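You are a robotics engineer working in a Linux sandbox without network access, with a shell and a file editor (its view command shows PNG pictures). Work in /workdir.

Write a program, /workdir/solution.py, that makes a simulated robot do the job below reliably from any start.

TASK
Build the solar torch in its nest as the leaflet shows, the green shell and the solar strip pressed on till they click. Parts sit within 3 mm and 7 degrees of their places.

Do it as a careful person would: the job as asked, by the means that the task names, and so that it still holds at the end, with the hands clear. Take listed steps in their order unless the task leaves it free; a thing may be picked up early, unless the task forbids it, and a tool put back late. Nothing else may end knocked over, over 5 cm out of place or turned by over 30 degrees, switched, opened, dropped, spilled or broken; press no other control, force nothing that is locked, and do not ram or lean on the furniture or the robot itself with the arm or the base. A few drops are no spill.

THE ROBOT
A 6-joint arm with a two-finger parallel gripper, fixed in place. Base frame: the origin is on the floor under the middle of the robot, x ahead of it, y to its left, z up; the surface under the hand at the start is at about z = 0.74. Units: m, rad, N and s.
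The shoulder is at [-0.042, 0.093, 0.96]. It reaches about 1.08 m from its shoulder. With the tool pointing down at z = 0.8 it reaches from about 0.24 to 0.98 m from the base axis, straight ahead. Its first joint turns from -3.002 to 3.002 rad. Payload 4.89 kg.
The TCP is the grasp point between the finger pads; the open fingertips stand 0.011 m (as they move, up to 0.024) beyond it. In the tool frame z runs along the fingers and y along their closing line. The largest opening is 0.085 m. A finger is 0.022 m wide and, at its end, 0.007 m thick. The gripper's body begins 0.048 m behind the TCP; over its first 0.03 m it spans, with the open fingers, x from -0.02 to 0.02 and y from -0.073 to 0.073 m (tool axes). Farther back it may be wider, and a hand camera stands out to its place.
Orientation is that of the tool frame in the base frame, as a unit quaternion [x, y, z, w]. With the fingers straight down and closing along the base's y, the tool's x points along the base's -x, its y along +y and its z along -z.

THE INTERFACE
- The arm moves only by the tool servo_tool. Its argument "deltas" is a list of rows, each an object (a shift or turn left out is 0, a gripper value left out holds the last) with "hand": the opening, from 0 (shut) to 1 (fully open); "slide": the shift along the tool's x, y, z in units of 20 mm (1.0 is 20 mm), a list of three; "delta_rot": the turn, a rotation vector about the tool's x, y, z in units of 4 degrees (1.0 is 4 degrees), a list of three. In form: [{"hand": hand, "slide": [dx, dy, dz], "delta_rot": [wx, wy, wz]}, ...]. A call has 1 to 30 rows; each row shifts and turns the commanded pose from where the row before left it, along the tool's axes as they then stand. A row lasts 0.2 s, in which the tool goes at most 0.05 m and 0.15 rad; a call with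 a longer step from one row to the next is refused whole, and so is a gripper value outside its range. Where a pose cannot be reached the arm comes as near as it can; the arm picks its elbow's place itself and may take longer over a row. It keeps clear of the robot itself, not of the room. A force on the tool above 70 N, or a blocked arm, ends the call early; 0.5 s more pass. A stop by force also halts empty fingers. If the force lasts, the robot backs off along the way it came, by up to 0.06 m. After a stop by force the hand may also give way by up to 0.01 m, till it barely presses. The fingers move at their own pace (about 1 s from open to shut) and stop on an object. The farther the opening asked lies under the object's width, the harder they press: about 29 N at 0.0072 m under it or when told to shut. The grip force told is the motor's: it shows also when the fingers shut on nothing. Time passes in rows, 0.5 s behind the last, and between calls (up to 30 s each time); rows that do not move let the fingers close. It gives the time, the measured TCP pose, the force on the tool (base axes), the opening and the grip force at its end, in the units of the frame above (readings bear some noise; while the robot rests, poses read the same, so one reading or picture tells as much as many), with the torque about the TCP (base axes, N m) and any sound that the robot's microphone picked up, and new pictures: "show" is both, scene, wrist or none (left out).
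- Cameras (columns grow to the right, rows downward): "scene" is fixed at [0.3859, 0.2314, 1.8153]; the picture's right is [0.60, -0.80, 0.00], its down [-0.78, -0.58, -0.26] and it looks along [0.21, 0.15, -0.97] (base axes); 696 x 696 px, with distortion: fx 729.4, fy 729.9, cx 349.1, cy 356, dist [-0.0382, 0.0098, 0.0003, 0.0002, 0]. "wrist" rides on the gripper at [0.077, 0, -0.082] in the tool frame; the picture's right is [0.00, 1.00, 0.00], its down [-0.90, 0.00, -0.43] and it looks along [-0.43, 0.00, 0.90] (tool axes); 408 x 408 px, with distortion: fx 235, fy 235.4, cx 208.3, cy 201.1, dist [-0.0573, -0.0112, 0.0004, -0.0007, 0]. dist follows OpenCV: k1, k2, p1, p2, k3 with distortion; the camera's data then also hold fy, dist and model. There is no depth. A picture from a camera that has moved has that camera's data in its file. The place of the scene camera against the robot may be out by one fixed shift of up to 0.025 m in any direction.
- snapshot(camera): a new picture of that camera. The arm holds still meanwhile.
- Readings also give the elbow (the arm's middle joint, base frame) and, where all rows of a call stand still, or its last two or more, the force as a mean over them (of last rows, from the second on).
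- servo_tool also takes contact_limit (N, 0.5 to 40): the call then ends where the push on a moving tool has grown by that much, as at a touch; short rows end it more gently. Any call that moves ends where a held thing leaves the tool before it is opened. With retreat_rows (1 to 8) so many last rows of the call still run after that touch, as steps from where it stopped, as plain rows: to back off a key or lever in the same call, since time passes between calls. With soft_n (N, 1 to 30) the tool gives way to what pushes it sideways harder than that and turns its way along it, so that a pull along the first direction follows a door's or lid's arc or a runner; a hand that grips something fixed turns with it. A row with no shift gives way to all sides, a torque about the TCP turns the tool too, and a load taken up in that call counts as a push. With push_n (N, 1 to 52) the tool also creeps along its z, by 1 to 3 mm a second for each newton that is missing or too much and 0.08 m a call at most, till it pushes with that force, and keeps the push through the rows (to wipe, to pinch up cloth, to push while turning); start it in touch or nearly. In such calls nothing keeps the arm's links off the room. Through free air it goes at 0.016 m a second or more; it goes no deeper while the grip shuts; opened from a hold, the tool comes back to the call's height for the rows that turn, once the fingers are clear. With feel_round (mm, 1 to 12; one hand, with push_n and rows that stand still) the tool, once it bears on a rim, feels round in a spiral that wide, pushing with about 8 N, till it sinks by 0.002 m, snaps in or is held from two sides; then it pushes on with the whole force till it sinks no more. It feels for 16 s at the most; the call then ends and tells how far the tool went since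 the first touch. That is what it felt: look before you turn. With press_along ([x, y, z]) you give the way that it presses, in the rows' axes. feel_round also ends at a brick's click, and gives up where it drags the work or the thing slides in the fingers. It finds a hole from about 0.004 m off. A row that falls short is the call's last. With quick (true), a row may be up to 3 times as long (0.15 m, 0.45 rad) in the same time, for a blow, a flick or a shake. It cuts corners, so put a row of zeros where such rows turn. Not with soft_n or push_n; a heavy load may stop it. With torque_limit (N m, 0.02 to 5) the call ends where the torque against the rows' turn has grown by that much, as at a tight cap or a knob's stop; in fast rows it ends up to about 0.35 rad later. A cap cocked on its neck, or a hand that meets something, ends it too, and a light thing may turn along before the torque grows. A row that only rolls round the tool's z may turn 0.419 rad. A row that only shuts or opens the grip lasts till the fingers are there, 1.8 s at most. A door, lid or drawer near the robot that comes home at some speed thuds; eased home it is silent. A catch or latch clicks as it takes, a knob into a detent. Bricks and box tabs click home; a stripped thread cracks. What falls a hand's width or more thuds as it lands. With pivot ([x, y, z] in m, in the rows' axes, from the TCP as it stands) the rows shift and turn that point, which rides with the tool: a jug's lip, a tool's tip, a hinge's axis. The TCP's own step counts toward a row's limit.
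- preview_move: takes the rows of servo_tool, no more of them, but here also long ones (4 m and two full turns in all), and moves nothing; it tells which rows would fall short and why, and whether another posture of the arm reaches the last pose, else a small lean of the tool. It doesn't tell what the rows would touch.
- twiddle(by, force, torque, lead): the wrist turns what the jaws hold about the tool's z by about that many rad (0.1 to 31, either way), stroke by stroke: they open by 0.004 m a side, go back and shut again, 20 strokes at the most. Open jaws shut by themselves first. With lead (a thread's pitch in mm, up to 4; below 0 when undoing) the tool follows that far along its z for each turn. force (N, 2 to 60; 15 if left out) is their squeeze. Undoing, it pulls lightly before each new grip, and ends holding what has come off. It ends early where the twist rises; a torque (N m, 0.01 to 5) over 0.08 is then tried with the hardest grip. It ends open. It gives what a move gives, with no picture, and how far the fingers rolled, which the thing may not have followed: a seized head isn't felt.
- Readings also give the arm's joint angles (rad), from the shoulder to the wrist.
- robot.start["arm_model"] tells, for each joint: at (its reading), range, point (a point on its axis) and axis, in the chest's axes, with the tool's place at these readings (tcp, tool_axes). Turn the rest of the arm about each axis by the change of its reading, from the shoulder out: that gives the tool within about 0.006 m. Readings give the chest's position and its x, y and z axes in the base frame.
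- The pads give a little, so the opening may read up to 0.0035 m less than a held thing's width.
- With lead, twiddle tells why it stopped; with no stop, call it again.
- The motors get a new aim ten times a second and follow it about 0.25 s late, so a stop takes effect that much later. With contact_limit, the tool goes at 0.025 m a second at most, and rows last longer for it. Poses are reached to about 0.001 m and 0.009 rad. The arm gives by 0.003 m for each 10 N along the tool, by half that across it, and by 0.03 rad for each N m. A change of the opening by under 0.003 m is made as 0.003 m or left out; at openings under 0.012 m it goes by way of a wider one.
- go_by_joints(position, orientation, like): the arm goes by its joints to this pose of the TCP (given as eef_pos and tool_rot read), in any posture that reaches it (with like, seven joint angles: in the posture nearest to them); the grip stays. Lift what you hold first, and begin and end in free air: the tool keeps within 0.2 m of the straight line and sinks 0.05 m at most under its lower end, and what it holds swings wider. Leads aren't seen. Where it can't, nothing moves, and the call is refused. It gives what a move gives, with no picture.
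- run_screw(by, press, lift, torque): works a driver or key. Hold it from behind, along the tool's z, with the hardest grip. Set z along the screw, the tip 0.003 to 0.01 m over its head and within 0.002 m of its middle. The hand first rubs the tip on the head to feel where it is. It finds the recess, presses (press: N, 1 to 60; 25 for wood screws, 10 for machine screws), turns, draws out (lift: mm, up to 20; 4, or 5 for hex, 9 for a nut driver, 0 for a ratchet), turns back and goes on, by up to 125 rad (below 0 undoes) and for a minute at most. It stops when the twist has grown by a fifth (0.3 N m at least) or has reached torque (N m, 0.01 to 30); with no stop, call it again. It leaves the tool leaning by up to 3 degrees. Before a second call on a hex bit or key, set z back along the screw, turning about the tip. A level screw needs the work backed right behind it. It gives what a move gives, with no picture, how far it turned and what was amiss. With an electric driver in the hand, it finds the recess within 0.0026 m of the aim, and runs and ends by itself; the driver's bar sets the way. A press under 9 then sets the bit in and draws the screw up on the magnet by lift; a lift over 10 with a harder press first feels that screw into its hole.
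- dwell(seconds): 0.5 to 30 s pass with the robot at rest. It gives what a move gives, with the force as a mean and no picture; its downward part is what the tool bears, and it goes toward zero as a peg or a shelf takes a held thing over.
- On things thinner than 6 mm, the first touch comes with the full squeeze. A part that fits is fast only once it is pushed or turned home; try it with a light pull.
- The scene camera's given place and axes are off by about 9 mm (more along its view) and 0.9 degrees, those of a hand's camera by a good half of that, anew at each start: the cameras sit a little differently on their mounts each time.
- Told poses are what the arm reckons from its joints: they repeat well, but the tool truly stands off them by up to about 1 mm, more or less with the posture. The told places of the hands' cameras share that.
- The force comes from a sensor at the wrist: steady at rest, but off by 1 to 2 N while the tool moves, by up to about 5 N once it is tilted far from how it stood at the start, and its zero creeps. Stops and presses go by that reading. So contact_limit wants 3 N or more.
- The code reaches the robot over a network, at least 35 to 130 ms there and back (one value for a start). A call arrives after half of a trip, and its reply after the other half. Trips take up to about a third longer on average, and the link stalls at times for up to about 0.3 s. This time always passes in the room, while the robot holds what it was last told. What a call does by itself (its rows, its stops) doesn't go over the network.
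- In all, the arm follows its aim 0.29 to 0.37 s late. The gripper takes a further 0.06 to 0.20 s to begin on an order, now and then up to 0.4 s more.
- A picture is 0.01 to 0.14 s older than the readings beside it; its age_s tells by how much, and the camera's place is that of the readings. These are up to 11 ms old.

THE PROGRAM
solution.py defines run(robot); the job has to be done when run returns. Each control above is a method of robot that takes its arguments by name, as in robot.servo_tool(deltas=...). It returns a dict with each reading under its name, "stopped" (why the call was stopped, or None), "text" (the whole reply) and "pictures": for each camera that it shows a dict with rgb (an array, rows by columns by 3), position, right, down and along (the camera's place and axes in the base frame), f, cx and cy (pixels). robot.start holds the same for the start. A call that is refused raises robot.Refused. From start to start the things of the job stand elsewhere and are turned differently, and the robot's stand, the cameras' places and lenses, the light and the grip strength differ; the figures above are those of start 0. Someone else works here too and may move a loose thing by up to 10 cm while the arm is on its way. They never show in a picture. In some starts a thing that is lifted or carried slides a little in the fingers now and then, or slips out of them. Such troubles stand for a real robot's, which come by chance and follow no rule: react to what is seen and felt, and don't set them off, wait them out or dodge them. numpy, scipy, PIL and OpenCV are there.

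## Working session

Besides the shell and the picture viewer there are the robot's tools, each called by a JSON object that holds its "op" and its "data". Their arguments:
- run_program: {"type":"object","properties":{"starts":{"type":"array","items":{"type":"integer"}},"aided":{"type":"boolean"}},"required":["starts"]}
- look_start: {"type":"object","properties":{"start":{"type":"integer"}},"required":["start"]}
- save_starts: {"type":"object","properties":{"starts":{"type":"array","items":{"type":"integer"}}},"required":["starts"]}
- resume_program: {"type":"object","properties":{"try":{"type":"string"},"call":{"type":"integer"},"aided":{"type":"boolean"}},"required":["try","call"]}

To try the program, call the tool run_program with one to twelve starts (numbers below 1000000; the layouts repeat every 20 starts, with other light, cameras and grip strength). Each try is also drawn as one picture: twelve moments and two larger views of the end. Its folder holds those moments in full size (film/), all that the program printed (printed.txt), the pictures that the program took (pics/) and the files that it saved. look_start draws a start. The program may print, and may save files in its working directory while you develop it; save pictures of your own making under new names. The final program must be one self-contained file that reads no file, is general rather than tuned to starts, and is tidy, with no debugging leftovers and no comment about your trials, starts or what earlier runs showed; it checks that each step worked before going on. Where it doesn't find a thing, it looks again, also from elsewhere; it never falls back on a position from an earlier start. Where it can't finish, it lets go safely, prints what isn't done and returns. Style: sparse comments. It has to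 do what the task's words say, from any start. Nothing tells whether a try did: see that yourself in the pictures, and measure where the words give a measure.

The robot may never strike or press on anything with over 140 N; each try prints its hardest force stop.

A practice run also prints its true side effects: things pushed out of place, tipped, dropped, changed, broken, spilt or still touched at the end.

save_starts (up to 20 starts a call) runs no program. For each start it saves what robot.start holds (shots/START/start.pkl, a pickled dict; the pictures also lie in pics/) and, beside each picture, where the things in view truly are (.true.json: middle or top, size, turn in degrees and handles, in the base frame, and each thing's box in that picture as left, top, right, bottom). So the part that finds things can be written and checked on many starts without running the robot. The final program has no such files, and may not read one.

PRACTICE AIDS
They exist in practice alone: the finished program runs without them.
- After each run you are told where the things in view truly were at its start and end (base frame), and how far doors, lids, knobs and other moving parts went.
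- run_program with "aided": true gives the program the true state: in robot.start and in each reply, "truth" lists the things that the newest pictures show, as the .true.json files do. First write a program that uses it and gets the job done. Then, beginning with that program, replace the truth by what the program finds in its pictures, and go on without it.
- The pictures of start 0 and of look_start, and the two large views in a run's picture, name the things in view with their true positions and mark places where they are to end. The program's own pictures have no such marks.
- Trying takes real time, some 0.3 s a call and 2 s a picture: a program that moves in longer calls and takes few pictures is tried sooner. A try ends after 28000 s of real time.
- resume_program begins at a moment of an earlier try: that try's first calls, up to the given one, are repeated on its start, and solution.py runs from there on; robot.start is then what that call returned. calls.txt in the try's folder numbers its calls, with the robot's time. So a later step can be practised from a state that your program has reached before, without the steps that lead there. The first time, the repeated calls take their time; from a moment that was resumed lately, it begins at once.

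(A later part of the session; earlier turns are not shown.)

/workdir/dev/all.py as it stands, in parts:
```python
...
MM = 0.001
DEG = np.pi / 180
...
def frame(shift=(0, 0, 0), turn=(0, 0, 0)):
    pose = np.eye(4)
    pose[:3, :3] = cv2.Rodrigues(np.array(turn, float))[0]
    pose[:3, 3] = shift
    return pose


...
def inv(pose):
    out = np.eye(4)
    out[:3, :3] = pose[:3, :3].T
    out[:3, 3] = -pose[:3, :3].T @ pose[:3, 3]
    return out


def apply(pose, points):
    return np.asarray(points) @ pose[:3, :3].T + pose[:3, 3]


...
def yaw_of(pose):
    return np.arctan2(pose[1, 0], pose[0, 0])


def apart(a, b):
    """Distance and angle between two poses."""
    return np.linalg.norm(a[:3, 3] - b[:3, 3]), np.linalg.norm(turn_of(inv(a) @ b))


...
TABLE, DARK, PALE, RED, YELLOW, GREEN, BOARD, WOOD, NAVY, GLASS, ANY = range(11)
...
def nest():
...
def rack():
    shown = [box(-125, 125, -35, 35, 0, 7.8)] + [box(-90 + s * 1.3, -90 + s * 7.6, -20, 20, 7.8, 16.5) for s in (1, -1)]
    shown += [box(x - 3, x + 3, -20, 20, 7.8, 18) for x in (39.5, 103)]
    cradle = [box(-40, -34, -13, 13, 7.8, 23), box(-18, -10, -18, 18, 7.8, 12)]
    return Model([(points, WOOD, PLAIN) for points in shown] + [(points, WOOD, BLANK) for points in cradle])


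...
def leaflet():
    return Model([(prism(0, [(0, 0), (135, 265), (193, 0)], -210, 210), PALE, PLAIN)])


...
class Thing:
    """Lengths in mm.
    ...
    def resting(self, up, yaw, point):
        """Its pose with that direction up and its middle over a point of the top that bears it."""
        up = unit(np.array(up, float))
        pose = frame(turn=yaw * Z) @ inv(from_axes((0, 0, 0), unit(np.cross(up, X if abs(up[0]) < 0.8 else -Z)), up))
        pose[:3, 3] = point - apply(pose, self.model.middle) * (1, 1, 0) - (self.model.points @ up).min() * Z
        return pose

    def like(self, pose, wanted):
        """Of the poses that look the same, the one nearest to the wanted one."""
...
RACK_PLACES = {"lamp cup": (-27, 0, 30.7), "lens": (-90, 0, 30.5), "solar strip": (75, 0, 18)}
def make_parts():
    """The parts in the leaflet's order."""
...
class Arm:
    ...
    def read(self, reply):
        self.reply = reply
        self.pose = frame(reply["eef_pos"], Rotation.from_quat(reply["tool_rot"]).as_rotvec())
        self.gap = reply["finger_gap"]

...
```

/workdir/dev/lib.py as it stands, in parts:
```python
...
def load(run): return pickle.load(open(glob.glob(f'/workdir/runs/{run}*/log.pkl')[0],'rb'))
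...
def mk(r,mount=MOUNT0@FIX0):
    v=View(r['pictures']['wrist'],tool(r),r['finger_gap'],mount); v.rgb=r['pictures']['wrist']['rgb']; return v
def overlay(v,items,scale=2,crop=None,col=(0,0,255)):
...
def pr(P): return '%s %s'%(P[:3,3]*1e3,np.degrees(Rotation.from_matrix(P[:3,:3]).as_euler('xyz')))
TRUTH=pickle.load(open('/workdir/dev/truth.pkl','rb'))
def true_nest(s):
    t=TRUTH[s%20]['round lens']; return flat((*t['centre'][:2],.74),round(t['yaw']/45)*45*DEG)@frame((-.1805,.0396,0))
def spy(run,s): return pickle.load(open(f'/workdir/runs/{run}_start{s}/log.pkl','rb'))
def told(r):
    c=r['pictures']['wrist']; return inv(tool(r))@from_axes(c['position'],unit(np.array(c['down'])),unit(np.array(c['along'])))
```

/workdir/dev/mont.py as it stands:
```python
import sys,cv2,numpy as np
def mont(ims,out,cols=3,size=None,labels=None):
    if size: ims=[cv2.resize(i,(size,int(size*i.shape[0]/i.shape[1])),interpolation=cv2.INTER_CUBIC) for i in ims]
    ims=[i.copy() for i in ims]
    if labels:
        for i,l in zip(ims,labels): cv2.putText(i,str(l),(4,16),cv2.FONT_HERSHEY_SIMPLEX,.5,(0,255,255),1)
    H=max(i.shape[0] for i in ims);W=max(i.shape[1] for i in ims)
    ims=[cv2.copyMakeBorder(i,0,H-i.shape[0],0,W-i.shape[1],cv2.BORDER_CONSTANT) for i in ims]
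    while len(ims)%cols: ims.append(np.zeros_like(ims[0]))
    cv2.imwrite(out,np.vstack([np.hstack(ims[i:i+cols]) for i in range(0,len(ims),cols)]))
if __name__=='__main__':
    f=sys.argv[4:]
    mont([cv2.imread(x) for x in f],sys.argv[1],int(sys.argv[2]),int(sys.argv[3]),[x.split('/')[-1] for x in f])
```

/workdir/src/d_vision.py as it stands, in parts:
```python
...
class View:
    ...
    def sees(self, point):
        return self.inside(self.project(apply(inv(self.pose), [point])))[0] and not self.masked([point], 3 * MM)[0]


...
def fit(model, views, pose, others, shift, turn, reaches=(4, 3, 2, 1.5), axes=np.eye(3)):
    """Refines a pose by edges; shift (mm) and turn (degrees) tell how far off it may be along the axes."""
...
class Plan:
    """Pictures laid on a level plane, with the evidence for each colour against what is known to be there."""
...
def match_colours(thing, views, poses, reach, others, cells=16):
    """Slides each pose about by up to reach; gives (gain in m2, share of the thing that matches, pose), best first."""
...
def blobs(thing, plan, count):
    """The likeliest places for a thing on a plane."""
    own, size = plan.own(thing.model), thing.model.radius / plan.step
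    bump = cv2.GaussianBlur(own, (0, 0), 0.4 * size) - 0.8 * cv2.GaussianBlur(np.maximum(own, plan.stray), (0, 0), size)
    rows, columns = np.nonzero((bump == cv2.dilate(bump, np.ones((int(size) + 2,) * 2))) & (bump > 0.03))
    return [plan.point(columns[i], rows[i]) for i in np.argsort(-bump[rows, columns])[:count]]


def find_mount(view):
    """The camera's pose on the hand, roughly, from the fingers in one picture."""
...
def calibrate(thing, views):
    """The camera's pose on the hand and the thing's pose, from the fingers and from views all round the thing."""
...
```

{"op": "run_program", "data": {"starts": [0,2,3,6,8,11,13,14,15,16,18,19]}}

```text
start 0: the program ran to its end; ended at 40 s after 12 calls; force stops 0; side effects: none; picture: runs/010_start0/film.png
truly, at the start (base frame, m): lower shell middle [0.568, 0.514, 0.75], turned -34.0 degrees; charging pin block middle [0.792, 0.212, 0.751], turned 149.0 degrees; torch battery middle [0.726, 0.336, 0.751], turned 118.0 degrees; circuit board middle [0.721, 0.454, 0.747], turned 61.0 degrees; switch block middle [0.661, 0.409, 0.75], turned -132.0 degrees; lamp cup middle [0.743, 0.173, 0.771], turned -135.0 degrees; round lens middle [0.699, 0.218, 0.771], turned -45.0 degrees; upper shell middle [0.506, 0.736, 0.754], turned 87.0 degrees; solar strip middle [0.818, 0.103, 0.76], turned -45.0 degrees
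truly, at the end (base frame, m): lower shell middle [0.568, 0.514, 0.75], turned -34.0 degrees; charging pin block middle [0.792, 0.212, 0.751], turned 149.0 degrees; torch battery middle [0.726, 0.336, 0.751], turned 118.0 degrees; circuit board middle [0.721, 0.454, 0.747], turned 61.0 degrees; switch block middle [0.661, 0.409, 0.75], turned -132.0 degrees; lamp cup middle [0.743, 0.173, 0.771], turned -135.0 degrees; round lens middle [0.699, 0.218, 0.771], turned -45.0 degrees; upper shell middle [0.506, 0.736, 0.754], turned 87.0 degrees; solar strip middle [0.818, 0.103, 0.76], turned -45.0 degrees; leaflet middle [0.867, 0.519, 0.873], turned -44.0 degrees
middle [0.61851227 0.3716277  0.74      ]
0 True 0.8784649532842067 [0.59744152 0.37243455 0.73941002]
-150 True 2.5100681437755457 True
-90 True 1.321861141083571 True
-30 True 0.26362938653933166 True
30 True -0.6315245098142477 True
90 True -1.8197315125062221 True
150 True -2.8779632670504616 True
135 True -2.5659587498044707 True
45 True -0.8339680463290164 True
-45 True 0.584673776118367 True
-135 True 2.0176513115587698 True
0.8063107097355968 [0.59936064 0.3735047  0.73969145] -45.13045797574037 [-0.00052017 -0.00015248 -0.00047483] [-0.00575017  0.00092537 -0.00664547]

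start 2: the program ran to its end; ended at 38 s after 12 calls; force stops 0; side effects: none; picture: runs/010_start2/film.png
truly, at the start (base frame, m): lower shell middle [0.792, 0.124, 0.75], turned -97.0 degrees; charging pin block middle [0.981, -0.454, 0.751], turned 26.0 degrees; torch battery middle [0.591, -0.171, 0.751], turned 116.0 degrees; circuit board middle [0.691, -0.362, 0.747], turned 46.0 degrees; switch block middle [0.595, 0.229, 0.75], turned -175.0 degrees; lamp cup middle [0.748, -0.353, 0.771], turned 180.0 degrees; round lens middle [0.748, -0.29, 0.771], turned -90.0 degrees; upper shell middle [0.905, 0.048, 0.754], turned -100.0 degrees; solar strip middle [0.748, -0.45, 0.76], turned -90.0 degrees
truly, at the end (base frame, m): lower shell middle [0.792, 0.124, 0.75], turned -97.0 degrees; charging pin block middle [0.981, -0.454, 0.751], turned 26.0 degrees; torch battery middle [0.591, -0.171, 0.751], turned 116.0 degrees; circuit board middle [0.691, -0.362, 0.747], turned 46.0 degrees; switch block middle [0.595, 0.229, 0.75], turned -175.0 degrees; lamp cup middle [0.748, -0.353, 0.771], turned 180.0 degrees; round lens middle [0.748, -0.29, 0.771], turned -90.0 degrees; upper shell middle [0.905, 0.048, 0.754], turned -100.0 degrees; solar strip middle [0.748, -0.45, 0.76], turned -90.0 degrees; leaflet middle [1.07, -0.119, 0.873], turned -88.0 degrees
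middle [ 0.76738652 -0.09477941  0.74      ]
0 True 0.8606045981336574 [ 0.7883929  -0.10922653  0.73942851]
-150 True 2.532332511059285 True
-90 True 1.349816854777951 True
-30 True 0.2834123936932363 True
30 True -0.6092601425305082 True
90 True -1.7917757988118421 True
150 True -2.858180259896557 True
135 True -2.5378399492488173 True
45 True -0.8205970996903552 True
-45 True 0.6030660286210586 True
-135 True 2.056680264809654 True
0.8149241634801386 [ 0.78889881 -0.10867077  0.73997232] -90.07043733298424 [ 0.00036712  0.0004159  -0.0008689 ] [-1.86056054e-05  1.33370295e-03  5.68178331e-03]

start 3: the program ran to its end; ended at 39 s after 12 calls; force stops 0; side effects: none; picture: runs/010_start3/film.png
truly, at the start (base frame, m): lower shell middle [0.474, 0.016, 0.75], turned -110.0 degrees; charging pin block middle [0.462, -0.249, 0.751], turned -111.0 degrees; torch battery middle [0.688, -0.457, 0.751], turned 161.0 degrees; circuit board middle [0.51, -0.269, 0.747], turned -7.0 degrees; switch block middle [0.747, 0.033, 0.75], turned -23.0 degrees; lamp cup middle [0.548, -0.503, 0.771], turned 180.0 degrees; round lens middle [0.548, -0.44, 0.771], turned -90.0 degrees; upper shell middle [0.637, 0.004, 0.754], turned -59.0 degrees; solar strip middle [0.548, -0.595, 0.76], turned -83.0 degrees; leaflet middle [0.869, -0.275, 0.873], turned -86.0 degrees
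truly, at the end (base frame, m): lower shell middle [0.474, 0.016, 0.75], turned -110.0 degrees; charging pin block middle [0.462, -0.249, 0.751], turned -111.0 degrees; torch battery middle [0.688, -0.457, 0.751], turned 161.0 degrees; circuit board middle [0.51, -0.269, 0.747], turned -7.0 degrees; switch block middle [0.747, 0.033, 0.75], turned -23.0 degrees; lamp cup middle [0.548, -0.503, 0.771], turned 180.0 degrees; round lens middle [0.548, -0.44, 0.771], turned -90.0 degrees; upper shell middle [0.637, 0.004, 0.754], turned -59.0 degrees; solar strip middle [0.548, -0.595, 0.76], turned -83.0 degrees; leaflet middle [0.869, -0.275, 0.873], turned -86.0 degrees
middle [ 0.54405848 -0.19174327  0.74      ]
0 True 0.7803121984327394 [ 0.5866597  -0.2614323   0.73994453]
-150 True 2.487526326467309 True
-90 True 1.2939342829663285 True
-30 True 0.24387155131813326 True
30 True -0.6540663271224841 True
90 True -1.8476583706234648 True
150 True -2.89772110227166 True
135 True -2.5924382249937903 True
45 True -0.837604757094925 True
-45 True 0.5642691902079122 True
-135 True 1.9663492585361544 True
0.7654209173408891 [ 0.58792445 -0.2604126   0.73994149] -90.37622641143972 [ 0.00054455  0.00050126 -0.00104634] [0.00102436 0.00237556 0.01421933]

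start 6: the program ran to its end; ended at 41 s after 12 calls; force stops 0; side effects: none; picture: runs/010_start6/film.png
truly, at the start (base frame, m): lower shell middle [0.493, 0.413, 0.75], turned -26.0 degrees; charging pin block middle [0.931, 0.147, 0.751], turned 132.0 degrees; torch battery middle [0.678, -0.078, 0.751], turned 45.0 degrees; circuit board middle [1.036, 0.073, 0.747], turned -54.0 degrees; switch block middle [0.533, 0.224, 0.75], turned 136.0 degrees; lamp cup middle [0.814, 0.032, 0.771], turned -135.0 degrees; round lens middle [0.769, 0.077, 0.771], turned -45.0 degrees; upper shell middle [0.787, 0.24, 0.754], turned 140.0 degrees; solar strip middle [0.885, -0.04, 0.76], turned -44.0 degrees
truly, at the end (base frame, m): lower shell middle [0.493, 0.413, 0.75], turned -26.0 degrees; charging pin block middle [0.931, 0.147, 0.751], turned 132.0 degrees; torch battery middle [0.678, -0.078, 0.751], turned 45.0 degrees; circuit board middle [1.036, 0.073, 0.747], turned -54.0 degrees; switch block middle [0.533, 0.224, 0.75], turned 136.0 degrees; lamp cup middle [0.814, 0.032, 0.771], turned -135.0 degrees; round lens middle [0.769, 0.077, 0.771], turned -45.0 degrees; upper shell middle [0.787, 0.24, 0.754], turned 140.0 degrees; solar strip middle [0.885, -0.04, 0.76], turned -44.0 degrees; leaflet middle [0.865, 0.436, 0.873], turned -46.0 degrees
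middle [0.63602316 0.22795212 0.74      ]
0 True 0.8893658526425363 [0.66833026 0.23436176 0.73959574]
-150 True 2.5094674573956968 True
-90 True 1.321111997675068 True
-30 True 0.2630993856169583 True
30 True -0.6321251961940965 True
90 True -1.820480655914725 True
150 True -2.878493267972835 True
135 True -2.5673008923313287 True
45 True -0.835816122172146 True
-45 True 0.5847700696221385 True
-135 True 2.0193264947094223 True
0.8350171381645514 [0.67019772 0.23282311 0.74000658] -45.01864272703856 [ 7.87086081e-04 -1.58294585e-04 -3.94507552e-05] [-0.00277754 -0.00550143  0.00299234]

start 8: the program ran to its end; ended at 42 s after 12 calls; force stops 0; side effects: none; picture: runs/010_start8/film.png
truly, at the start (base frame, m): lower shell middle [0.453, 0.362, 0.75], turned -69.0 degrees; charging pin block middle [0.649, 0.409, 0.751], turned -91.0 degrees; torch battery middle [0.996, 0.231, 0.751], turned 6.0 degrees; circuit board middle [0.943, -0.056, 0.747], turned 124.0 degrees; switch block middle [0.727, 0.168, 0.75], turned 10.0 degrees; lamp cup middle [0.779, 0.067, 0.771], turned -135.0 degrees; round lens middle [0.734, 0.112, 0.771], turned -45.0 degrees; upper shell middle [0.52, 0.478, 0.754], turned -36.0 degrees; solar strip middle [0.847, -0.001, 0.76], turned -45.0 degrees
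truly, at the end (base frame, m): lower shell middle [0.453, 0.362, 0.75], turned -69.0 degrees; charging pin block middle [0.649, 0.409, 0.751], turned -91.0 degrees; torch battery middle [0.996, 0.231, 0.751], turned 6.0 degrees; circuit board middle [0.943, -0.056, 0.747], turned 124.0 degrees; switch block middle [0.727, 0.168, 0.75], turned 10.0 degrees; lamp cup middle [0.779, 0.067, 0.771], turned -135.0 degrees; round lens middle [0.734, 0.112, 0.771], turned -45.0 degrees; upper shell middle [0.52, 0.478, 0.754], turned -36.0 degrees; solar strip middle [0.847, -0.001, 0.76], turned -45.0 degrees; leaflet middle [0.846, 0.46, 0.873], turned -47.0 degrees
middle [0.60545634 0.31476611 0.74      ]
0 True 0.8687723871988504 [0.63308565 0.26784154 0.73845612]
-150 True 2.5033332923773712 True
-90 True 1.3134772706256967 True
-30 True 0.2576981258717447 True
30 True -0.6382593612124219 True
90 True -1.8281153829640964 True
150 True -2.8838945277180486 True
135 True -2.5772183653758995 True
45 True -0.8391231271230885 True
-45 True 0.5820943095685784 True
-135 True 2.008006519370414 True
0.8074313086122263 [0.63480216 0.26734281 0.73929092] -44.94109750145784 [ 0.0003575   0.00034011 -0.0011036 ] [-0.00327942 -0.00248188  0.0019485 ]

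start 11: the program ran to its end; ended at 39 s after 12 calls; force stops 0; side effects: none; picture: runs/010_start11/film.png
truly, at the start (base frame, m): lower shell middle [0.45, 0.548, 0.75], turned -51.0 degrees; charging pin block middle [0.99, 0.118, 0.751], turned 139.0 degrees; torch battery middle [0.6, 0.255, 0.751], turned -6.0 degrees; circuit board middle [0.785, -0.009, 0.747], turned 77.0 degrees; switch block middle [0.434, 0.456, 0.75], turned 119.0 degrees; lamp cup middle [0.779, 0.138, 0.771], turned -135.0 degrees; round lens middle [0.734, 0.183, 0.771], turned -45.0 degrees; upper shell middle [0.513, 0.705, 0.754], turned -32.0 degrees; solar strip middle [0.85, 0.065, 0.76], turned -41.0 degrees; leaflet middle [0.749, 0.465, 0.873], turned -44.0 degrees
truly, at the end (base frame, m): lower shell middle [0.45, 0.548, 0.75], turned -51.0 degrees; charging pin block middle [0.99, 0.118, 0.751], turned 139.0 degrees; torch battery middle [0.6, 0.255, 0.751], turned -6.0 degrees; circuit board middle [0.785, -0.009, 0.747], turned 77.0 degrees; switch block middle [0.434, 0.456, 0.75], turned 119.0 degrees; lamp cup middle [0.779, 0.138, 0.771], turned -135.0 degrees; round lens middle [0.734, 0.183, 0.771], turned -45.0 degrees; upper shell middle [0.513, 0.705, 0.754], turned -32.0 degrees; solar strip middle [0.85, 0.065, 0.76], turned -41.0 degrees; leaflet middle [0.749, 0.465, 0.873], turned -44.0 degrees
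middle [0.61881949 0.34097895 0.74      ]
0 True 0.8781856819529079 [0.6366085  0.33681477 0.74002184]
-150 True 2.5142201649143807 True
-90 True 1.3270466802559495 True
-30 True 0.26729814031358845 True
30 True -0.6273724886754126 True
90 True -1.8145459733338434 True
150 True -2.8742945132762046 True
135 True -2.5540928106728464 True
45 True -0.8387111830121456 True
-45 True 0.5812787432558426 True
-135 True 2.0337077040571723 True
0.8305802473207011 [0.63490218 0.33813815 0.73949679] -45.19669440076645 [-0.00035963  0.00031928 -0.00019758] [0.00257067 0.00427519 0.00182462]

start 13: the program ran to its end; ended at 40 s after 12 calls; force stops 0; side effects: none; picture: runs/010_start13/film.png
truly, at the start (base frame, m): lower shell middle [0.013, 0.549, 0.75], turned -2.0 degrees; charging pin block middle [0.126, 0.669, 0.751], turned 14.0 degrees; torch battery middle [0.463, 0.403, 0.751], turned 67.0 degrees; circuit board middle [0.14, 0.38, 0.747], turned -105.0 degrees; switch block middle [0.167, 0.659, 0.75], turned 103.0 degrees; lamp cup middle [0.453, 0.498, 0.771], turned -90.0 degrees; round lens middle [0.39, 0.498, 0.771], turned 0.0 degrees; upper shell middle [-0.111, 0.687, 0.754], turned -122.0 degrees; solar strip middle [0.55, 0.498, 0.76], turned 0.0 degrees; leaflet middle [0.228, 0.819, 0.873], turned 1.0 degrees
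truly, at the end (base frame, m): lower shell middle [0.013, 0.549, 0.75], turned -2.0 degrees; charging pin block middle [0.126, 0.669, 0.751], turned 14.0 degrees; torch battery middle [0.463, 0.403, 0.751], turned 67.0 degrees; circuit board middle [0.14, 0.38, 0.747], turned -105.0 degrees; switch block middle [0.167, 0.659, 0.75], turned 103.0 degrees; lamp cup middle [0.453, 0.498, 0.771], turned -90.0 degrees; round lens middle [0.39, 0.498, 0.771], turned 0.0 degrees; upper shell middle [-0.111, 0.687, 0.754], turned -122.0 degrees; solar strip middle [0.55, 0.498, 0.76], turned 0.0 degrees; leaflet middle [0.228, 0.819, 0.873], turned 1.0 degrees
middle [0.22749716 0.47310851 0.74      ]
0 True 0.8161501263457156 [0.21111702 0.53801833 0.74009682]
-150 True 2.4757349289655335 True
-90 True 1.2794797266453284 True
-30 True 0.2336419575514881 True
30 True -0.6658577246242596 True
90 True -1.8621129269444647 True
150 True -2.9079506960383052 True
135 True -2.593958783146488 True
45 True -0.8471465301189628 True
-45 True 0.54140953462945 True
-135 True 1.9437171649116296 True
0.7858025108846045 [0.21001721 0.53777131 0.739438  ] -0.09395044058249397 [-0.00017697  0.00040087 -0.00037413] [0.00364835 0.00272708 0.00169948]

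start 14: the program ran to its end; ended at 40 s after 12 calls; force stops 0; side effects: none; picture: runs/010_start14/film.png
truly, at the start (base frame, m): lower shell middle [0.085, 0.465, 0.75], turned 12.0 degrees; charging pin block middle [0.477, 0.651, 0.751], turned 140.0 degrees; torch battery middle [0.582, 0.819, 0.751], turned -113.0 degrees; circuit board middle [0.675, 0.618, 0.747], turned -14.0 degrees; switch block middle [0.254, 0.663, 0.75], turned 177.0 degrees; lamp cup middle [0.503, 0.548, 0.771], turned -90.0 degrees; round lens middle [0.44, 0.548, 0.771], turned 0.0 degrees; upper shell middle [-0.044, 0.603, 0.754], turned -27.0 degrees; solar strip middle [0.6, 0.548, 0.76], turned 0.0 degrees
truly, at the end (base frame, m): lower shell middle [0.085, 0.465, 0.75], turned 12.0 degrees; charging pin block middle [0.477, 0.651, 0.751], turned 140.0 degrees; torch battery middle [0.582, 0.819, 0.751], turned -113.0 degrees; circuit board middle [0.675, 0.618, 0.747], turned -14.0 degrees; switch block middle [0.254, 0.663, 0.75], turned 177.0 degrees; lamp cup middle [0.503, 0.548, 0.771], turned -90.0 degrees; round lens middle [0.44, 0.548, 0.771], turned 0.0 degrees; upper shell middle [-0.044, 0.603, 0.754], turned -27.0 degrees; solar strip middle [0.6, 0.548, 0.76], turned 0.0 degrees; leaflet middle [0.271, 0.854, 0.873], turned 4.0 degrees
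middle [0.28010771 0.60381827 0.74      ]
0 True 0.8493736516409828 [0.25878901 0.58883423 0.74024074]
-150 True 2.499625479077983 True
-90 True 1.3088761469109034 True
-30 True 0.25444304198638557 True
30 True -0.6419671745118103 True
90 True -1.8327165066788897 True
150 True -2.887149611603408 True
135 True -2.5801437347728298 True
45 True -0.8315224837106825 True
-45 True 0.577054421324733 True
-135 True 1.989101899822453 True
0.8038949113255827 [0.26033225 0.58824705 0.73978963] -0.09695963794163415 [ 0.00091549  0.00011577 -0.00011896] [ 0.0010003  -0.00695502  0.0030834 ]

start 15: the program ran to its end; ended at 40 s after 12 calls; force stops 0; side effects: none; picture: runs/010_start15/film.png
truly, at the start (base frame, m): lower shell middle [0.503, -0.023, 0.75], turned -104.0 degrees; charging pin block middle [0.718, -0.652, 0.751], turned -144.0 degrees; torch battery middle [0.615, -0.701, 0.751], turned -6.0 degrees; circuit board middle [0.451, -0.457, 0.747], turned 14.0 degrees; switch block middle [0.711, -0.223, 0.75], turned -4.0 degrees; lamp cup middle [0.548, -0.553, 0.771], turned 180.0 degrees; round lens middle [0.548, -0.49, 0.771], turned -90.0 degrees; upper shell middle [0.617, 0.026, 0.754], turned -78.0 degrees; solar strip middle [0.548, -0.647, 0.76], turned -95.0 degrees; leaflet middle [0.872, -0.239, 0.873], turned -88.0 degrees
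truly, at the end (base frame, m): lower shell middle [0.503, -0.023, 0.75], turned -104.0 degrees; charging pin block middle [0.718, -0.652, 0.751], turned -144.0 degrees; torch battery middle [0.615, -0.701, 0.751], turned -6.0 degrees; circuit board middle [0.451, -0.457, 0.747], turned 14.0 degrees; switch block middle [0.711, -0.223, 0.75], turned -4.0 degrees; lamp cup middle [0.548, -0.553, 0.771], turned 180.0 degrees; round lens middle [0.548, -0.49, 0.771], turned -90.0 degrees; upper shell middle [0.617, 0.026, 0.754], turned -78.0 degrees; solar strip middle [0.548, -0.647, 0.76], turned -95.0 degrees; leaflet middle [0.872, -0.239, 0.873], turned -88.0 degrees
middle [ 0.57415683 -0.31772896  0.74      ]
0 True 0.9018364460846887 [ 0.58772648 -0.30974983  0.7395697 ]
-150 True 2.4963145158607167 True
-90 True 1.3047762484042031 True
-30 True 0.2515424988363056 True
30 True -0.6452781377290765 True
90 True -1.8368164051855898 True
150 True -2.8900501547534874 True
135 True -2.5801977553740922 True
45 True -0.8313134314218025 True
-45 True 0.570213294289436 True
-135 True 1.9785757707383247 True
0.8440622526206937 [ 0.58792248 -0.3098251   0.73918462] -90.21896108790469 [ 0.0006094   0.00019516 -0.00013762] [ 0.0018484  -0.00415539  0.00277669]

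start 16: the program ran to its end; ended at 41 s after 12 calls; force stops 0; side effects: none; picture: runs/010_start16/film.png
truly, at the start (base frame, m): lower shell middle [0.421, 0.292, 0.75], turned -48.0 degrees; charging pin block middle [0.777, -0.119, 0.751], turned -155.0 degrees; torch battery middle [0.61, 0.117, 0.751], turned -116.0 degrees; circuit board middle [0.715, 0.003, 0.747], turned 18.0 degrees; switch block middle [0.542, 0.338, 0.75], turned 147.0 degrees; lamp cup middle [0.814, 0.032, 0.771], turned -135.0 degrees; round lens middle [0.769, 0.076, 0.771], turned -45.0 degrees; upper shell middle [0.44, 0.489, 0.754], turned 144.0 degrees; solar strip middle [0.88, -0.041, 0.76], turned -43.0 degrees; leaflet middle [0.897, 0.321, 0.873], turned -28.0 degrees
truly, at the end (base frame, m): lower shell middle [0.421, 0.292, 0.75], turned -48.0 degrees; charging pin block middle [0.777, -0.119, 0.751], turned -155.0 degrees; torch battery middle [0.61, 0.117, 0.751], turned -116.0 degrees; circuit board middle [0.715, 0.003, 0.747], turned 18.0 degrees; switch block middle [0.542, 0.338, 0.75], turned 147.0 degrees; lamp cup middle [0.814, 0.032, 0.771], turned -135.0 degrees; round lens middle [0.769, 0.076, 0.771], turned -45.0 degrees; upper shell middle [0.44, 0.489, 0.754], turned 144.0 degrees; solar strip middle [0.88, -0.041, 0.76], turned -43.0 degrees; leaflet middle [0.897, 0.321, 0.873], turned -28.0 degrees
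middle [0.54048225 0.28736805 0.74      ]
0 True 0.792896544276195 [0.66918351 0.23076478 0.73955799]
-150 True 2.5093177560506517 True
-90 True 1.3209253402798218 True
-30 True 0.2629673305010268 True
30 True -0.6322748975391415 True
90 True -1.8206673133099713 True
150 True -2.878625323088767 True
135 True -2.5647420351728685 True
45 True -0.8379876529320719 True
-45 True 0.5818390412141614 True
-135 True 2.021770577009802 True
0.8225948015528354 [0.67036809 0.2317227  0.73945383] -45.14134480770072 [ 8.74175655e-05 -2.20984830e-04 -1.38730888e-04] [-0.0032955   0.00042695  0.00260812]

start 18: the program ran to its end; ended at 42 s after 12 calls; force stops 0; side effects: none; picture: runs/010_start18/film.png
truly, at the start (base frame, m): lower shell middle [0.13, 0.457, 0.75], turned -4.0 degrees; charging pin block middle [0.529, 0.387, 0.751], turned 129.0 degrees; torch battery middle [0.275, 0.452, 0.751], turned 35.0 degrees; circuit board middle [0.547, 0.612, 0.747], turned 141.0 degrees; switch block middle [0.132, 0.563, 0.75], turned -30.0 degrees; lamp cup middle [0.553, 0.548, 0.771], turned -90.0 degrees; round lens middle [0.49, 0.548, 0.771], turned 0.0 degrees; upper shell middle [-0.006, 0.63, 0.754], turned -76.0 degrees; solar strip middle [0.65, 0.548, 0.76], turned 0.0 degrees
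truly, at the end (base frame, m): lower shell middle [0.13, 0.457, 0.75], turned -4.0 degrees; charging pin block middle [0.529, 0.387, 0.751], turned 129.0 degrees; torch battery middle [0.275, 0.452, 0.751], turned 35.0 degrees; circuit board middle [0.547, 0.612, 0.747], turned 141.0 degrees; switch block middle [0.132, 0.563, 0.75], turned -30.0 degrees; lamp cup middle [0.553, 0.548, 0.771], turned -90.0 degrees; round lens middle [0.49, 0.548, 0.771], turned 0.0 degrees; solar strip middle [0.65, 0.548, 0.76], turned 0.0 degrees; leaflet middle [0.413, 0.765, 0.873], turned -1.0 degrees
middle [0.20849597 0.4951452  0.74      ]
0 True 0.8237924611524626 [0.31264214 0.58466424 0.73938679]
-150 True 2.504741314322822 True
-90 True 1.3152272321008005 True
-30 True 0.2589361404499471 True
30 True -0.636851339266971 True
90 True -1.8263654214889926 True
150 True -2.882656513139846 True
135 True -2.5697130892826174 True
45 True -0.8370300327813087 True
-45 True 0.5772441329007081 True
-135 True 2.009624370766919 True
0.7959173100367862 [0.31041079 0.58789566 0.73966576] -0.2722051452247749 [-0.00078428 -0.00041139 -0.00055667] [-0.00499202  0.0052591  -0.00156534]

start 19: the program ran to its end; ended at 48 s after 14 calls; force stops 0; side effects: none; picture: runs/010_start19/film.png
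truly, at the start (base frame, m): lower shell middle [0.668, 0.078, 0.75], turned -112.0 degrees; charging pin block middle [0.737, -0.194, 0.751], turned -119.0 degrees; torch battery middle [0.729, -0.361, 0.751], turned 2.0 degrees; circuit board middle [0.51, -0.274, 0.747], turned -100.0 degrees; switch block middle [0.518, -0.065, 0.75], turned -90.0 degrees; lamp cup middle [0.548, -0.453, 0.771], turned 180.0 degrees; round lens middle [0.548, -0.39, 0.771], turned -90.0 degrees; upper shell middle [0.419, -0.218, 0.754], turned 108.0 degrees; solar strip middle [0.547, -0.556, 0.76], turned -89.0 degrees; leaflet middle [0.877, -0.21, 0.873], turned -90.0 degrees
truly, at the end (base frame, m): lower shell middle [0.668, 0.078, 0.75], turned -112.0 degrees; charging pin block middle [0.737, -0.194, 0.751], turned -119.0 degrees; torch battery middle [0.729, -0.361, 0.751], turned 2.0 degrees; circuit board middle [0.51, -0.274, 0.747], turned -100.0 degrees; switch block middle [0.518, -0.065, 0.75], turned -90.0 degrees; lamp cup middle [0.548, -0.453, 0.771], turned 180.0 degrees; round lens middle [0.548, -0.39, 0.771], turned -90.0 degrees; upper shell middle [0.419, -0.218, 0.754], turned 108.0 degrees; solar strip middle [0.547, -0.556, 0.76], turned -89.0 degrees; leaflet middle [0.877, -0.21, 0.873], turned -90.0 degrees
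middle [ 0.53820769 -0.06311538  0.74      ]
0 True 0.5064773377833547 [0.15069352 0.13936213 0.74000719]
90 True 0.8971349233695122 [ 0.58811806 -0.21041857  0.73931779]
-150 True 2.479786042351129 True
-90 True 1.2844338145495355 True
-30 True 0.23714845557121644 True
30 True -0.6618066112386639 True
90 True -1.8571588390402574 True
150 True -2.904444198018577 True
135 True -2.5954718261353538 True
45 True -0.8514034559681386 True
-45 True 0.5513828643489009 True
-135 True 1.9623974876222068 True
0.8485345902357031 [ 0.58786741 -0.21025923  0.73950026] -89.91350474060894 [ 1.67826231e-04  1.69369344e-05 -6.28193560e-05] [ 0.00013545 -0.00097738  0.00182533]
```

```bash
cd /workdir; cat >> dev/lib.py <<'EOF'
NAMES={'lower shell':'lower shell','pin block':'charging pin block','battery':'torch battery','circuit board':'circuit board','switch':'switch block','lamp cup':'lamp cup','lens':'round lens','green shell':'upper shell','solar strip':'solar strip','leaflet':'leaflet'}
EOF
cat > dev/prep10.py <<'EOF'
exec(open('/workdir/dev/lib.py').read())
out={}
for s in (0, 2, 3, 6, 8, 11, 13, 14, 15, 16, 18, 19):
    L=spy('010',s); r0=L[0][2]; mount=find_mount(mk(r0,told(r0)))
    V=[mk(r,mount) for n,kw,r in L[1:] if r.get('pictures')]
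    N=Thing('nest',nest(),pose=true_nest(s))
    m,P,q=calibrate(N,V[-4:]); out[s]=(m,P)
pickle.dump(out,open('dev/cal10.pkl','wb'))
EOF
python3 dev/prep10.py
cat > dev/t_sv.py <<'EOF'
exec(open('/workdir/dev/lib.py').read())
C=pickle.load(open('dev/cal10.pkl','rb'))
s=int(sys.argv[1]); m,P=C[s]
V=[mk(r,m) for n,kw,r in spy('010',s)[1:] if r.get('pictures')]
mont([v.rgb[...,::-1] for v in V[-10:-4]],'pics/a.png',3)
N=Thing('nest',nest(),pose=P)
t=time.time(); plan=Plan(V[-10:],P[:3,3]+.01*Z,.72,.003,[N]); print(time.time()-t)
im=np.dstack([plan.evidence[...,PALE],plan.evidence[...,DARK],plan.stray]).clip(0,1)*255
im2=np.dstack([plan.evidence[...,YELLOW]+plan.evidence[...,GREEN],plan.evidence[...,BOARD],plan.evidence[...,RED]+plan.evidence[...,WOOD]]).clip(0,1)*255
im[~plan.seen]=80
mont([im.astype(np.uint8)[::-1],im2.astype(np.uint8)[::-1]],'pics/b.png',2,612)
mont([cv2.imread('pics/a.png'),cv2.imread('pics/b.png')],'pics/a.png',1)
EOF
python3 dev/t_sv.py 15
```

```text
0.7800033092498779
```

View /workdir/pics/a.png

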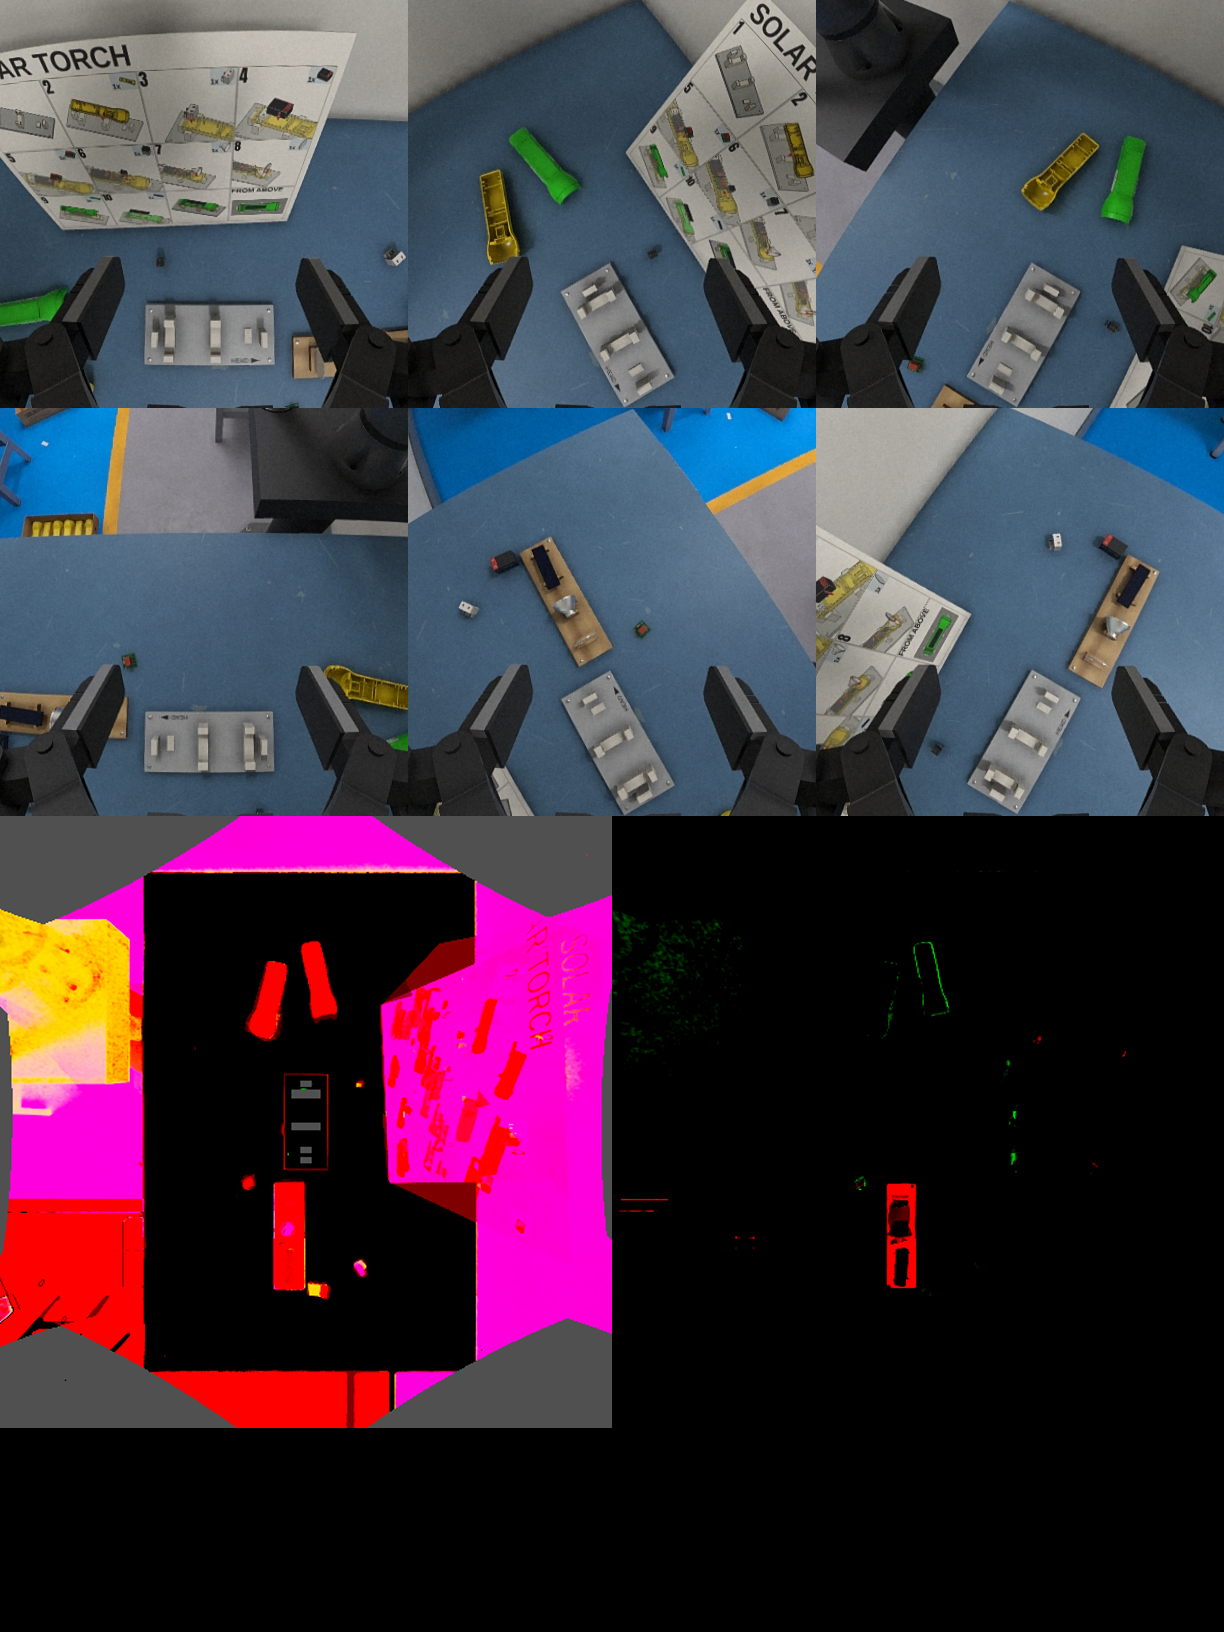

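```bash
cd /workdir; cat >> src/d_vision.py <<'EOF'
def search(thing, views, points, reach, others, ups, tries=2):
    """The thing resting near one of the points: (merit, pose), the best first."""
    found = []
    for point in points:
        near = sorted(views, key=lambda v: np.linalg.norm(v.eye - point) + (not v.sees(point + 0.01 * Z)))[:3]
        poses = [thing.resting(up, yaw * DEG, point) for up in ups for yaw in range(0, 360, 10)]
        kept = []
        for _, share, pose in match_colours(thing, near, poses, reach, others):
            if len(kept) < tries and all(apart(thing.like(pose, other), other)[1] > 35 * DEG for other in kept):
                kept.append(pose)
                slack = thing.model.radius / MM / 12 + 1
                pose, quality = fit(thing.model, near, pose, others, (slack, slack, 0.5), (0.5, 0.5, 8), (5, 4, 3, 2, 1.5))
                found.append((quality + share, pose, quality, share))
    return sorted(found, key=lambda item: -item[0])


EOF
cat > dev/t_sv.py <<'EOF'
exec(open('/workdir/dev/lib.py').read())
C=pickle.load(open('dev/cal10.pkl','rb'))
for s in map(int,sys.argv[1:]):
    m,P=C[s]
    V=[mk(r,m) for n,kw,r in spy('010',s)[1:] if r.get('pictures')]
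    T={t['name']:t for t in TRUTH[s].values()}
    N=Thing('nest',nest(),pose=P); top=P[2,3]
    t0=time.time(); plan=Plan(V[-10:-4],P[:3,3],.8,.008,[N])
    table=cv2.morphologyEx(np.uint8(plan.seen&(plan.stray<.1)),cv2.MORPH_OPEN,np.ones((5,5)))
    n,lab,st,_=cv2.connectedComponentsWithStats(table); q=apply(inv(P),plan.points[(lab==1+st[1:,4].argmax()).ravel()])
    low,high=q.min(0),q.max(0); print(s,'bench',low,high)
    R=Thing('rack',rack()); F=Thing('leaflet',leaflet()); known=[N]
    def show(th,res):
        tr=T.get(NAMES.get(th.name)); mid=apply(res[0][1],th.model.middle)
        e='' if tr is None else '%s yaw %.0f'%((mid-tr['centre'])*1e3,(yaw_of(res[0][1])/DEG-tr['yaw']+180)%360-180)
        print('  ',th.name,pr(inv(P)@res[0][1]) if tr is None or th is F else '',e,['%.2f+%.2f@%.0f'%(a,b,1e3*np.linalg.norm(apply(p,th.model.middle)-mid)) for _,p,a,b in res[:5]],'%.1f'%(time.time()-t0))
        th.pose=res[0][1]; known.append(th)
    def bl(th,plan,n):
        b=[p*(1,1,0)+top*Z for p in blobs(th,plan,40)]
        return [p for p in b if ((apply(inv(P),p)>low)&(apply(inv(P),p)<high))[:2].all()][:n]
    show(R,search(R,V,bl(R,plan,2),.08,known,[Z]))
    res=[]
    for x in (-.15,0,.15):
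        poses=[F.resting(Z,yaw_of(P)+y*DEG,apply(P,(x,.28,0))) for y in range(-30,31,6)]
        near=sorted(V[-10:-4],key=lambda v:np.linalg.norm(v.eye-apply(P,(x,.28,0))))[:2]
        g,sh,p=match_colours(F,near,poses,.1,known,40)[0]
        g,sh,p=match_colours(F,near,[p@frame(F.model.middle)@frame(turn=y*DEG*Z)@frame(-F.model.middle) for y in range(-6,7,2)],.04,known,40)[0]
        p,ql=fit(F.model,near,p,known,(20,20,.5),(.2,.2,6),(12,9,6,4,3,2,1.5))
        res.append((ql+sh,p,ql,sh))
    show(F,sorted(res,key=lambda r:-r[0]))
    parts=make_parts()
    for th in parts:
        if th.name in RACK_PLACES: th.pose=R.pose@frame(np.array(RACK_PLACES[th.name])*MM); known.append(th)
    plan=Plan(V[-10:],P[:3,3]+.01*Z,.72,.003,known)
    for th in sorted([p for p in parts if p.pose is None],key=lambda p:-p.model.radius):
        show(th,search(th,V,bl(th,plan,4),th.model.radius*.6+.005,known,th.ups[:1]))
EOF
python3 dev/t_sv.py 15 0 13 19
```

```text
15 bench [-0.59 -0.39 -0.  ] [0.59 0.4  0.  ]
   rack [270.06 -38.38   0.73] [-0.07  0.04  0.1 ]  ['0.70+0.20@0', '0.63+0.20@1'] 0.3
   leaflet [-52.31 217.88  -0.11] [ 0.03  0.01 12.01] [28.4   0.33 -1.38] yaw 10 ['0.26+0.38@0', '0.18+0.28@76', '0.11+0.28@124'] 0.8
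   lower shell  [-1.28 -0.29 -1.57] yaw 0 ['0.71+0.57@0', '0.38+0.48@5'] 2.1
   green shell  [-0.31  0.53 -0.51] yaw 0 ['0.55+0.46@0', '0.26+0.42@4'] 2.3
   battery  [-0.46 -0.93 -0.78] yaw -0 ['0.70+0.12@0', '0.31+0.00@4', '0.33+-0.20@92', '0.24+-0.21@94', '0.12+-0.13@509'] 3.3
   pin block  [-0.65  0.13 -1.37] yaw 1 ['0.68+0.50@0', '0.50+0.43@5', '0.24+0.56@312', '0.20+0.54@313', '0.38+0.35@615'] 4.2
   circuit board  [-1.89 -0.81 -1.03] yaw -2 ['0.59+0.10@0', '0.51+0.13@1', '0.06+-0.02@909', '0.05+-0.01@909', '0.00+0.00@303'] 5.6
   switch  [ 0.75 -0.31 -0.  ] yaw 1 ['0.64+0.20@0', '0.38+0.12@1', '0.12+0.05@549', '0.07+0.04@550', '0.11+0.00@497'] 6.4
0 bench [-0.59 -0.39 -0.  ] [0.59 0.41 0.  ]
   rack [275.91 -39.94   0.1 ] [-0.05 -0.26  0.04]  ['0.58+0.13@0', '0.56+0.13@1'] 0.3
   leaflet [ 85.01 197.84   2.24] [-0.5   0.38  0.24]  ['0.44+0.36@0', '0.21+0.34@29', '0.08+0.18@98'] 0.8
   lower shell  [-3.25  4.92 -0.9 ] yaw -5 ['0.30+0.49@0', '0.26+0.44@0'] 2.0
   green shell  [-0.11  0.59 -0.24] yaw -0 ['0.54+0.46@0', '0.24+0.47@0'] 2.2
   battery  [-0.36 -0.34 -0.28] yaw -0 ['0.64+0.37@0', '0.27+0.02@448', '0.17+0.10@0', '0.25+0.02@448', '0.17+-0.73@106'] 2.9
   pin block  [ 0.29 -1.45 -0.7 ] yaw 1 ['0.65+0.59@0', '0.30+0.41@4'] 3.2
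   circuit board  [ 0.3  -0.13 -0.65] yaw -0 ['0.69+0.35@0', '0.49+0.32@0', '0.37+-0.00@125', '0.17+0.00@130', '0.04+0.00@336'] 4.7
   switch  [-0.02  0.24  0.28] yaw 178 ['0.53+0.31@0', '0.32+0.17@1', '0.10+0.13@392', '0.10+0.13@393', '0.10+0.00@102'] 5.3
13 bench [-0.59 -0.38 -0.  ] [0.59 0.41 0.  ]
   rack [273.08 -39.85  -0.01] [0.03 0.6  0.01]  ['0.43+0.19@0', '0.43+0.19@1'] 0.3
   leaflet [ 32.9  221.52  -0.11] [ 0.06 -0.07  7.25] [ 3.12 35.83 -1.07] yaw 6 ['0.22+0.40@0', '0.22+0.38@3', '0.16+0.29@34'] 0.7
   lower shell  [ 1.93 -0.89 -1.24] yaw -0 ['0.58+0.44@0', '0.33+0.36@1'] 1.9
   green shell  [-1.6   0.82 -0.45] yaw -0 ['0.61+0.53@0', '0.29+0.51@2'] 2.1
   battery  [ 0.2  -0.79 -0.69] yaw 1 ['0.73+0.25@0', '0.31+0.01@1', '0.11+-0.48@347', '0.11+-0.48@347'] 2.6
   pin block  [-0.6   0.88 -0.98] yaw -0 ['0.72+0.52@0', '0.18+0.46@138', '0.16+0.47@129', '0.38+0.24@113', '0.25+0.35@4'] 3.4
   circuit board  [-0.46 -0.82 -0.84] yaw 1 ['0.68+0.23@0', '0.51+0.23@2', '0.56+-0.02@330', '0.56+-0.02@330', '0.34+-0.01@332'] 4.8
   switch  [-0.59  0.23  0.3 ] yaw -1 ['0.43+0.22@0', '0.35+0.13@1', '0.02+0.00@395', '0.01+0.00@397', '0.11+-0.14@297'] 5.5
19 bench [-0.59 -0.38 -0.  ] [0.6  0.41 0.  ]
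   rack [273.58 -40.56   0.12] [-0.09  0.11  0.06]  ['0.57+0.16@0', '0.57+0.16@0'] 0.3
   leaflet [ -0.07 220.46  -0.65] [ 0.17  0.1  -4.01] [27.18 -6.68 -1.35] yaw -4 ['0.31+0.36@0', '0.23+0.36@15', '0.26+0.32@13'] 0.7
   lower shell  [ 0.71  1.77 -1.35] yaw 0 ['0.72+0.56@0', '0.37+0.47@1'] 1.9
   green shell  [ 0.14 -0.75 -0.2 ] yaw -0 ['0.63+0.40@0', '0.38+0.38@3'] 2.1
   battery  [-0.03 -0.36 -0.5 ] yaw 1 ['0.78+0.16@0', '0.33+0.03@1', '0.17+-0.31@394', '0.16+-0.32@394'] 2.6
   pin block  [ 0.08  0.07 -0.97] yaw 0 ['0.76+0.58@0', '0.25+0.56@72', '0.42+0.30@191', '0.27+0.44@72', '0.34+0.35@6'] 3.5
   circuit board  [ 0.1  -0.15 -0.69] yaw -0 ['0.63+0.32@0', '0.62+0.31@0', '0.61+-0.02@244', '0.57+-0.02@244', '0.25+0.00@152'] 5.0
   switch  [-0.7   0.41  0.04] yaw -176 ['0.67+0.26@0', '0.30+0.19@0', '0.29+0.07@99', '0.19+0.07@97', '0.23+0.00@368'] 5.9
```

```bash
cd /workdir; cat > dev/t_lf.py <<'EOF'
exec(open('/workdir/dev/lib.py').read())
C=pickle.load(open('dev/cal10.pkl','rb'))
ims=[]
for s in (15,13):
    m,P=C[s]
    V=[mk(r,m) for n,kw,r in spy('010',s)[1:] if r.get('pictures')][-10:-4]
    F=Thing('leaflet',leaflet()); t=TRUTH[s]['leaflet']; print(t)
    p=F.resting(Z,t['yaw']*DEG,np.array([*t['centre'][:2],.74]))
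    near=sorted(V,key=lambda v:np.linalg.norm(v.eye-apply(P,(0,.28,0))))[:3]
    ims+=[overlay(v,[(F.model,p)],1) for v in near]
mont(ims,'pics/a.png',3)
EOF
python3 dev/t_lf.py
```

```text
{'name': 'leaflet', 'centre': [0.872, -0.239, 0.873], 'size': [0.42, 0.193, 0.265], 'yaw': -88.0, 'tilt': 0, 'foot_top_z': [0.74, 1.005], 'box': [257, 55, 509, 276]}
{'name': 'leaflet', 'centre': [0.228, 0.819, 0.873], 'size': [0.42, 0.193, 0.265], 'yaw': 1.0, 'tilt': 0, 'foot_top_z': [0.74, 1.005], 'box': [447, 172, 706, 471]}
```

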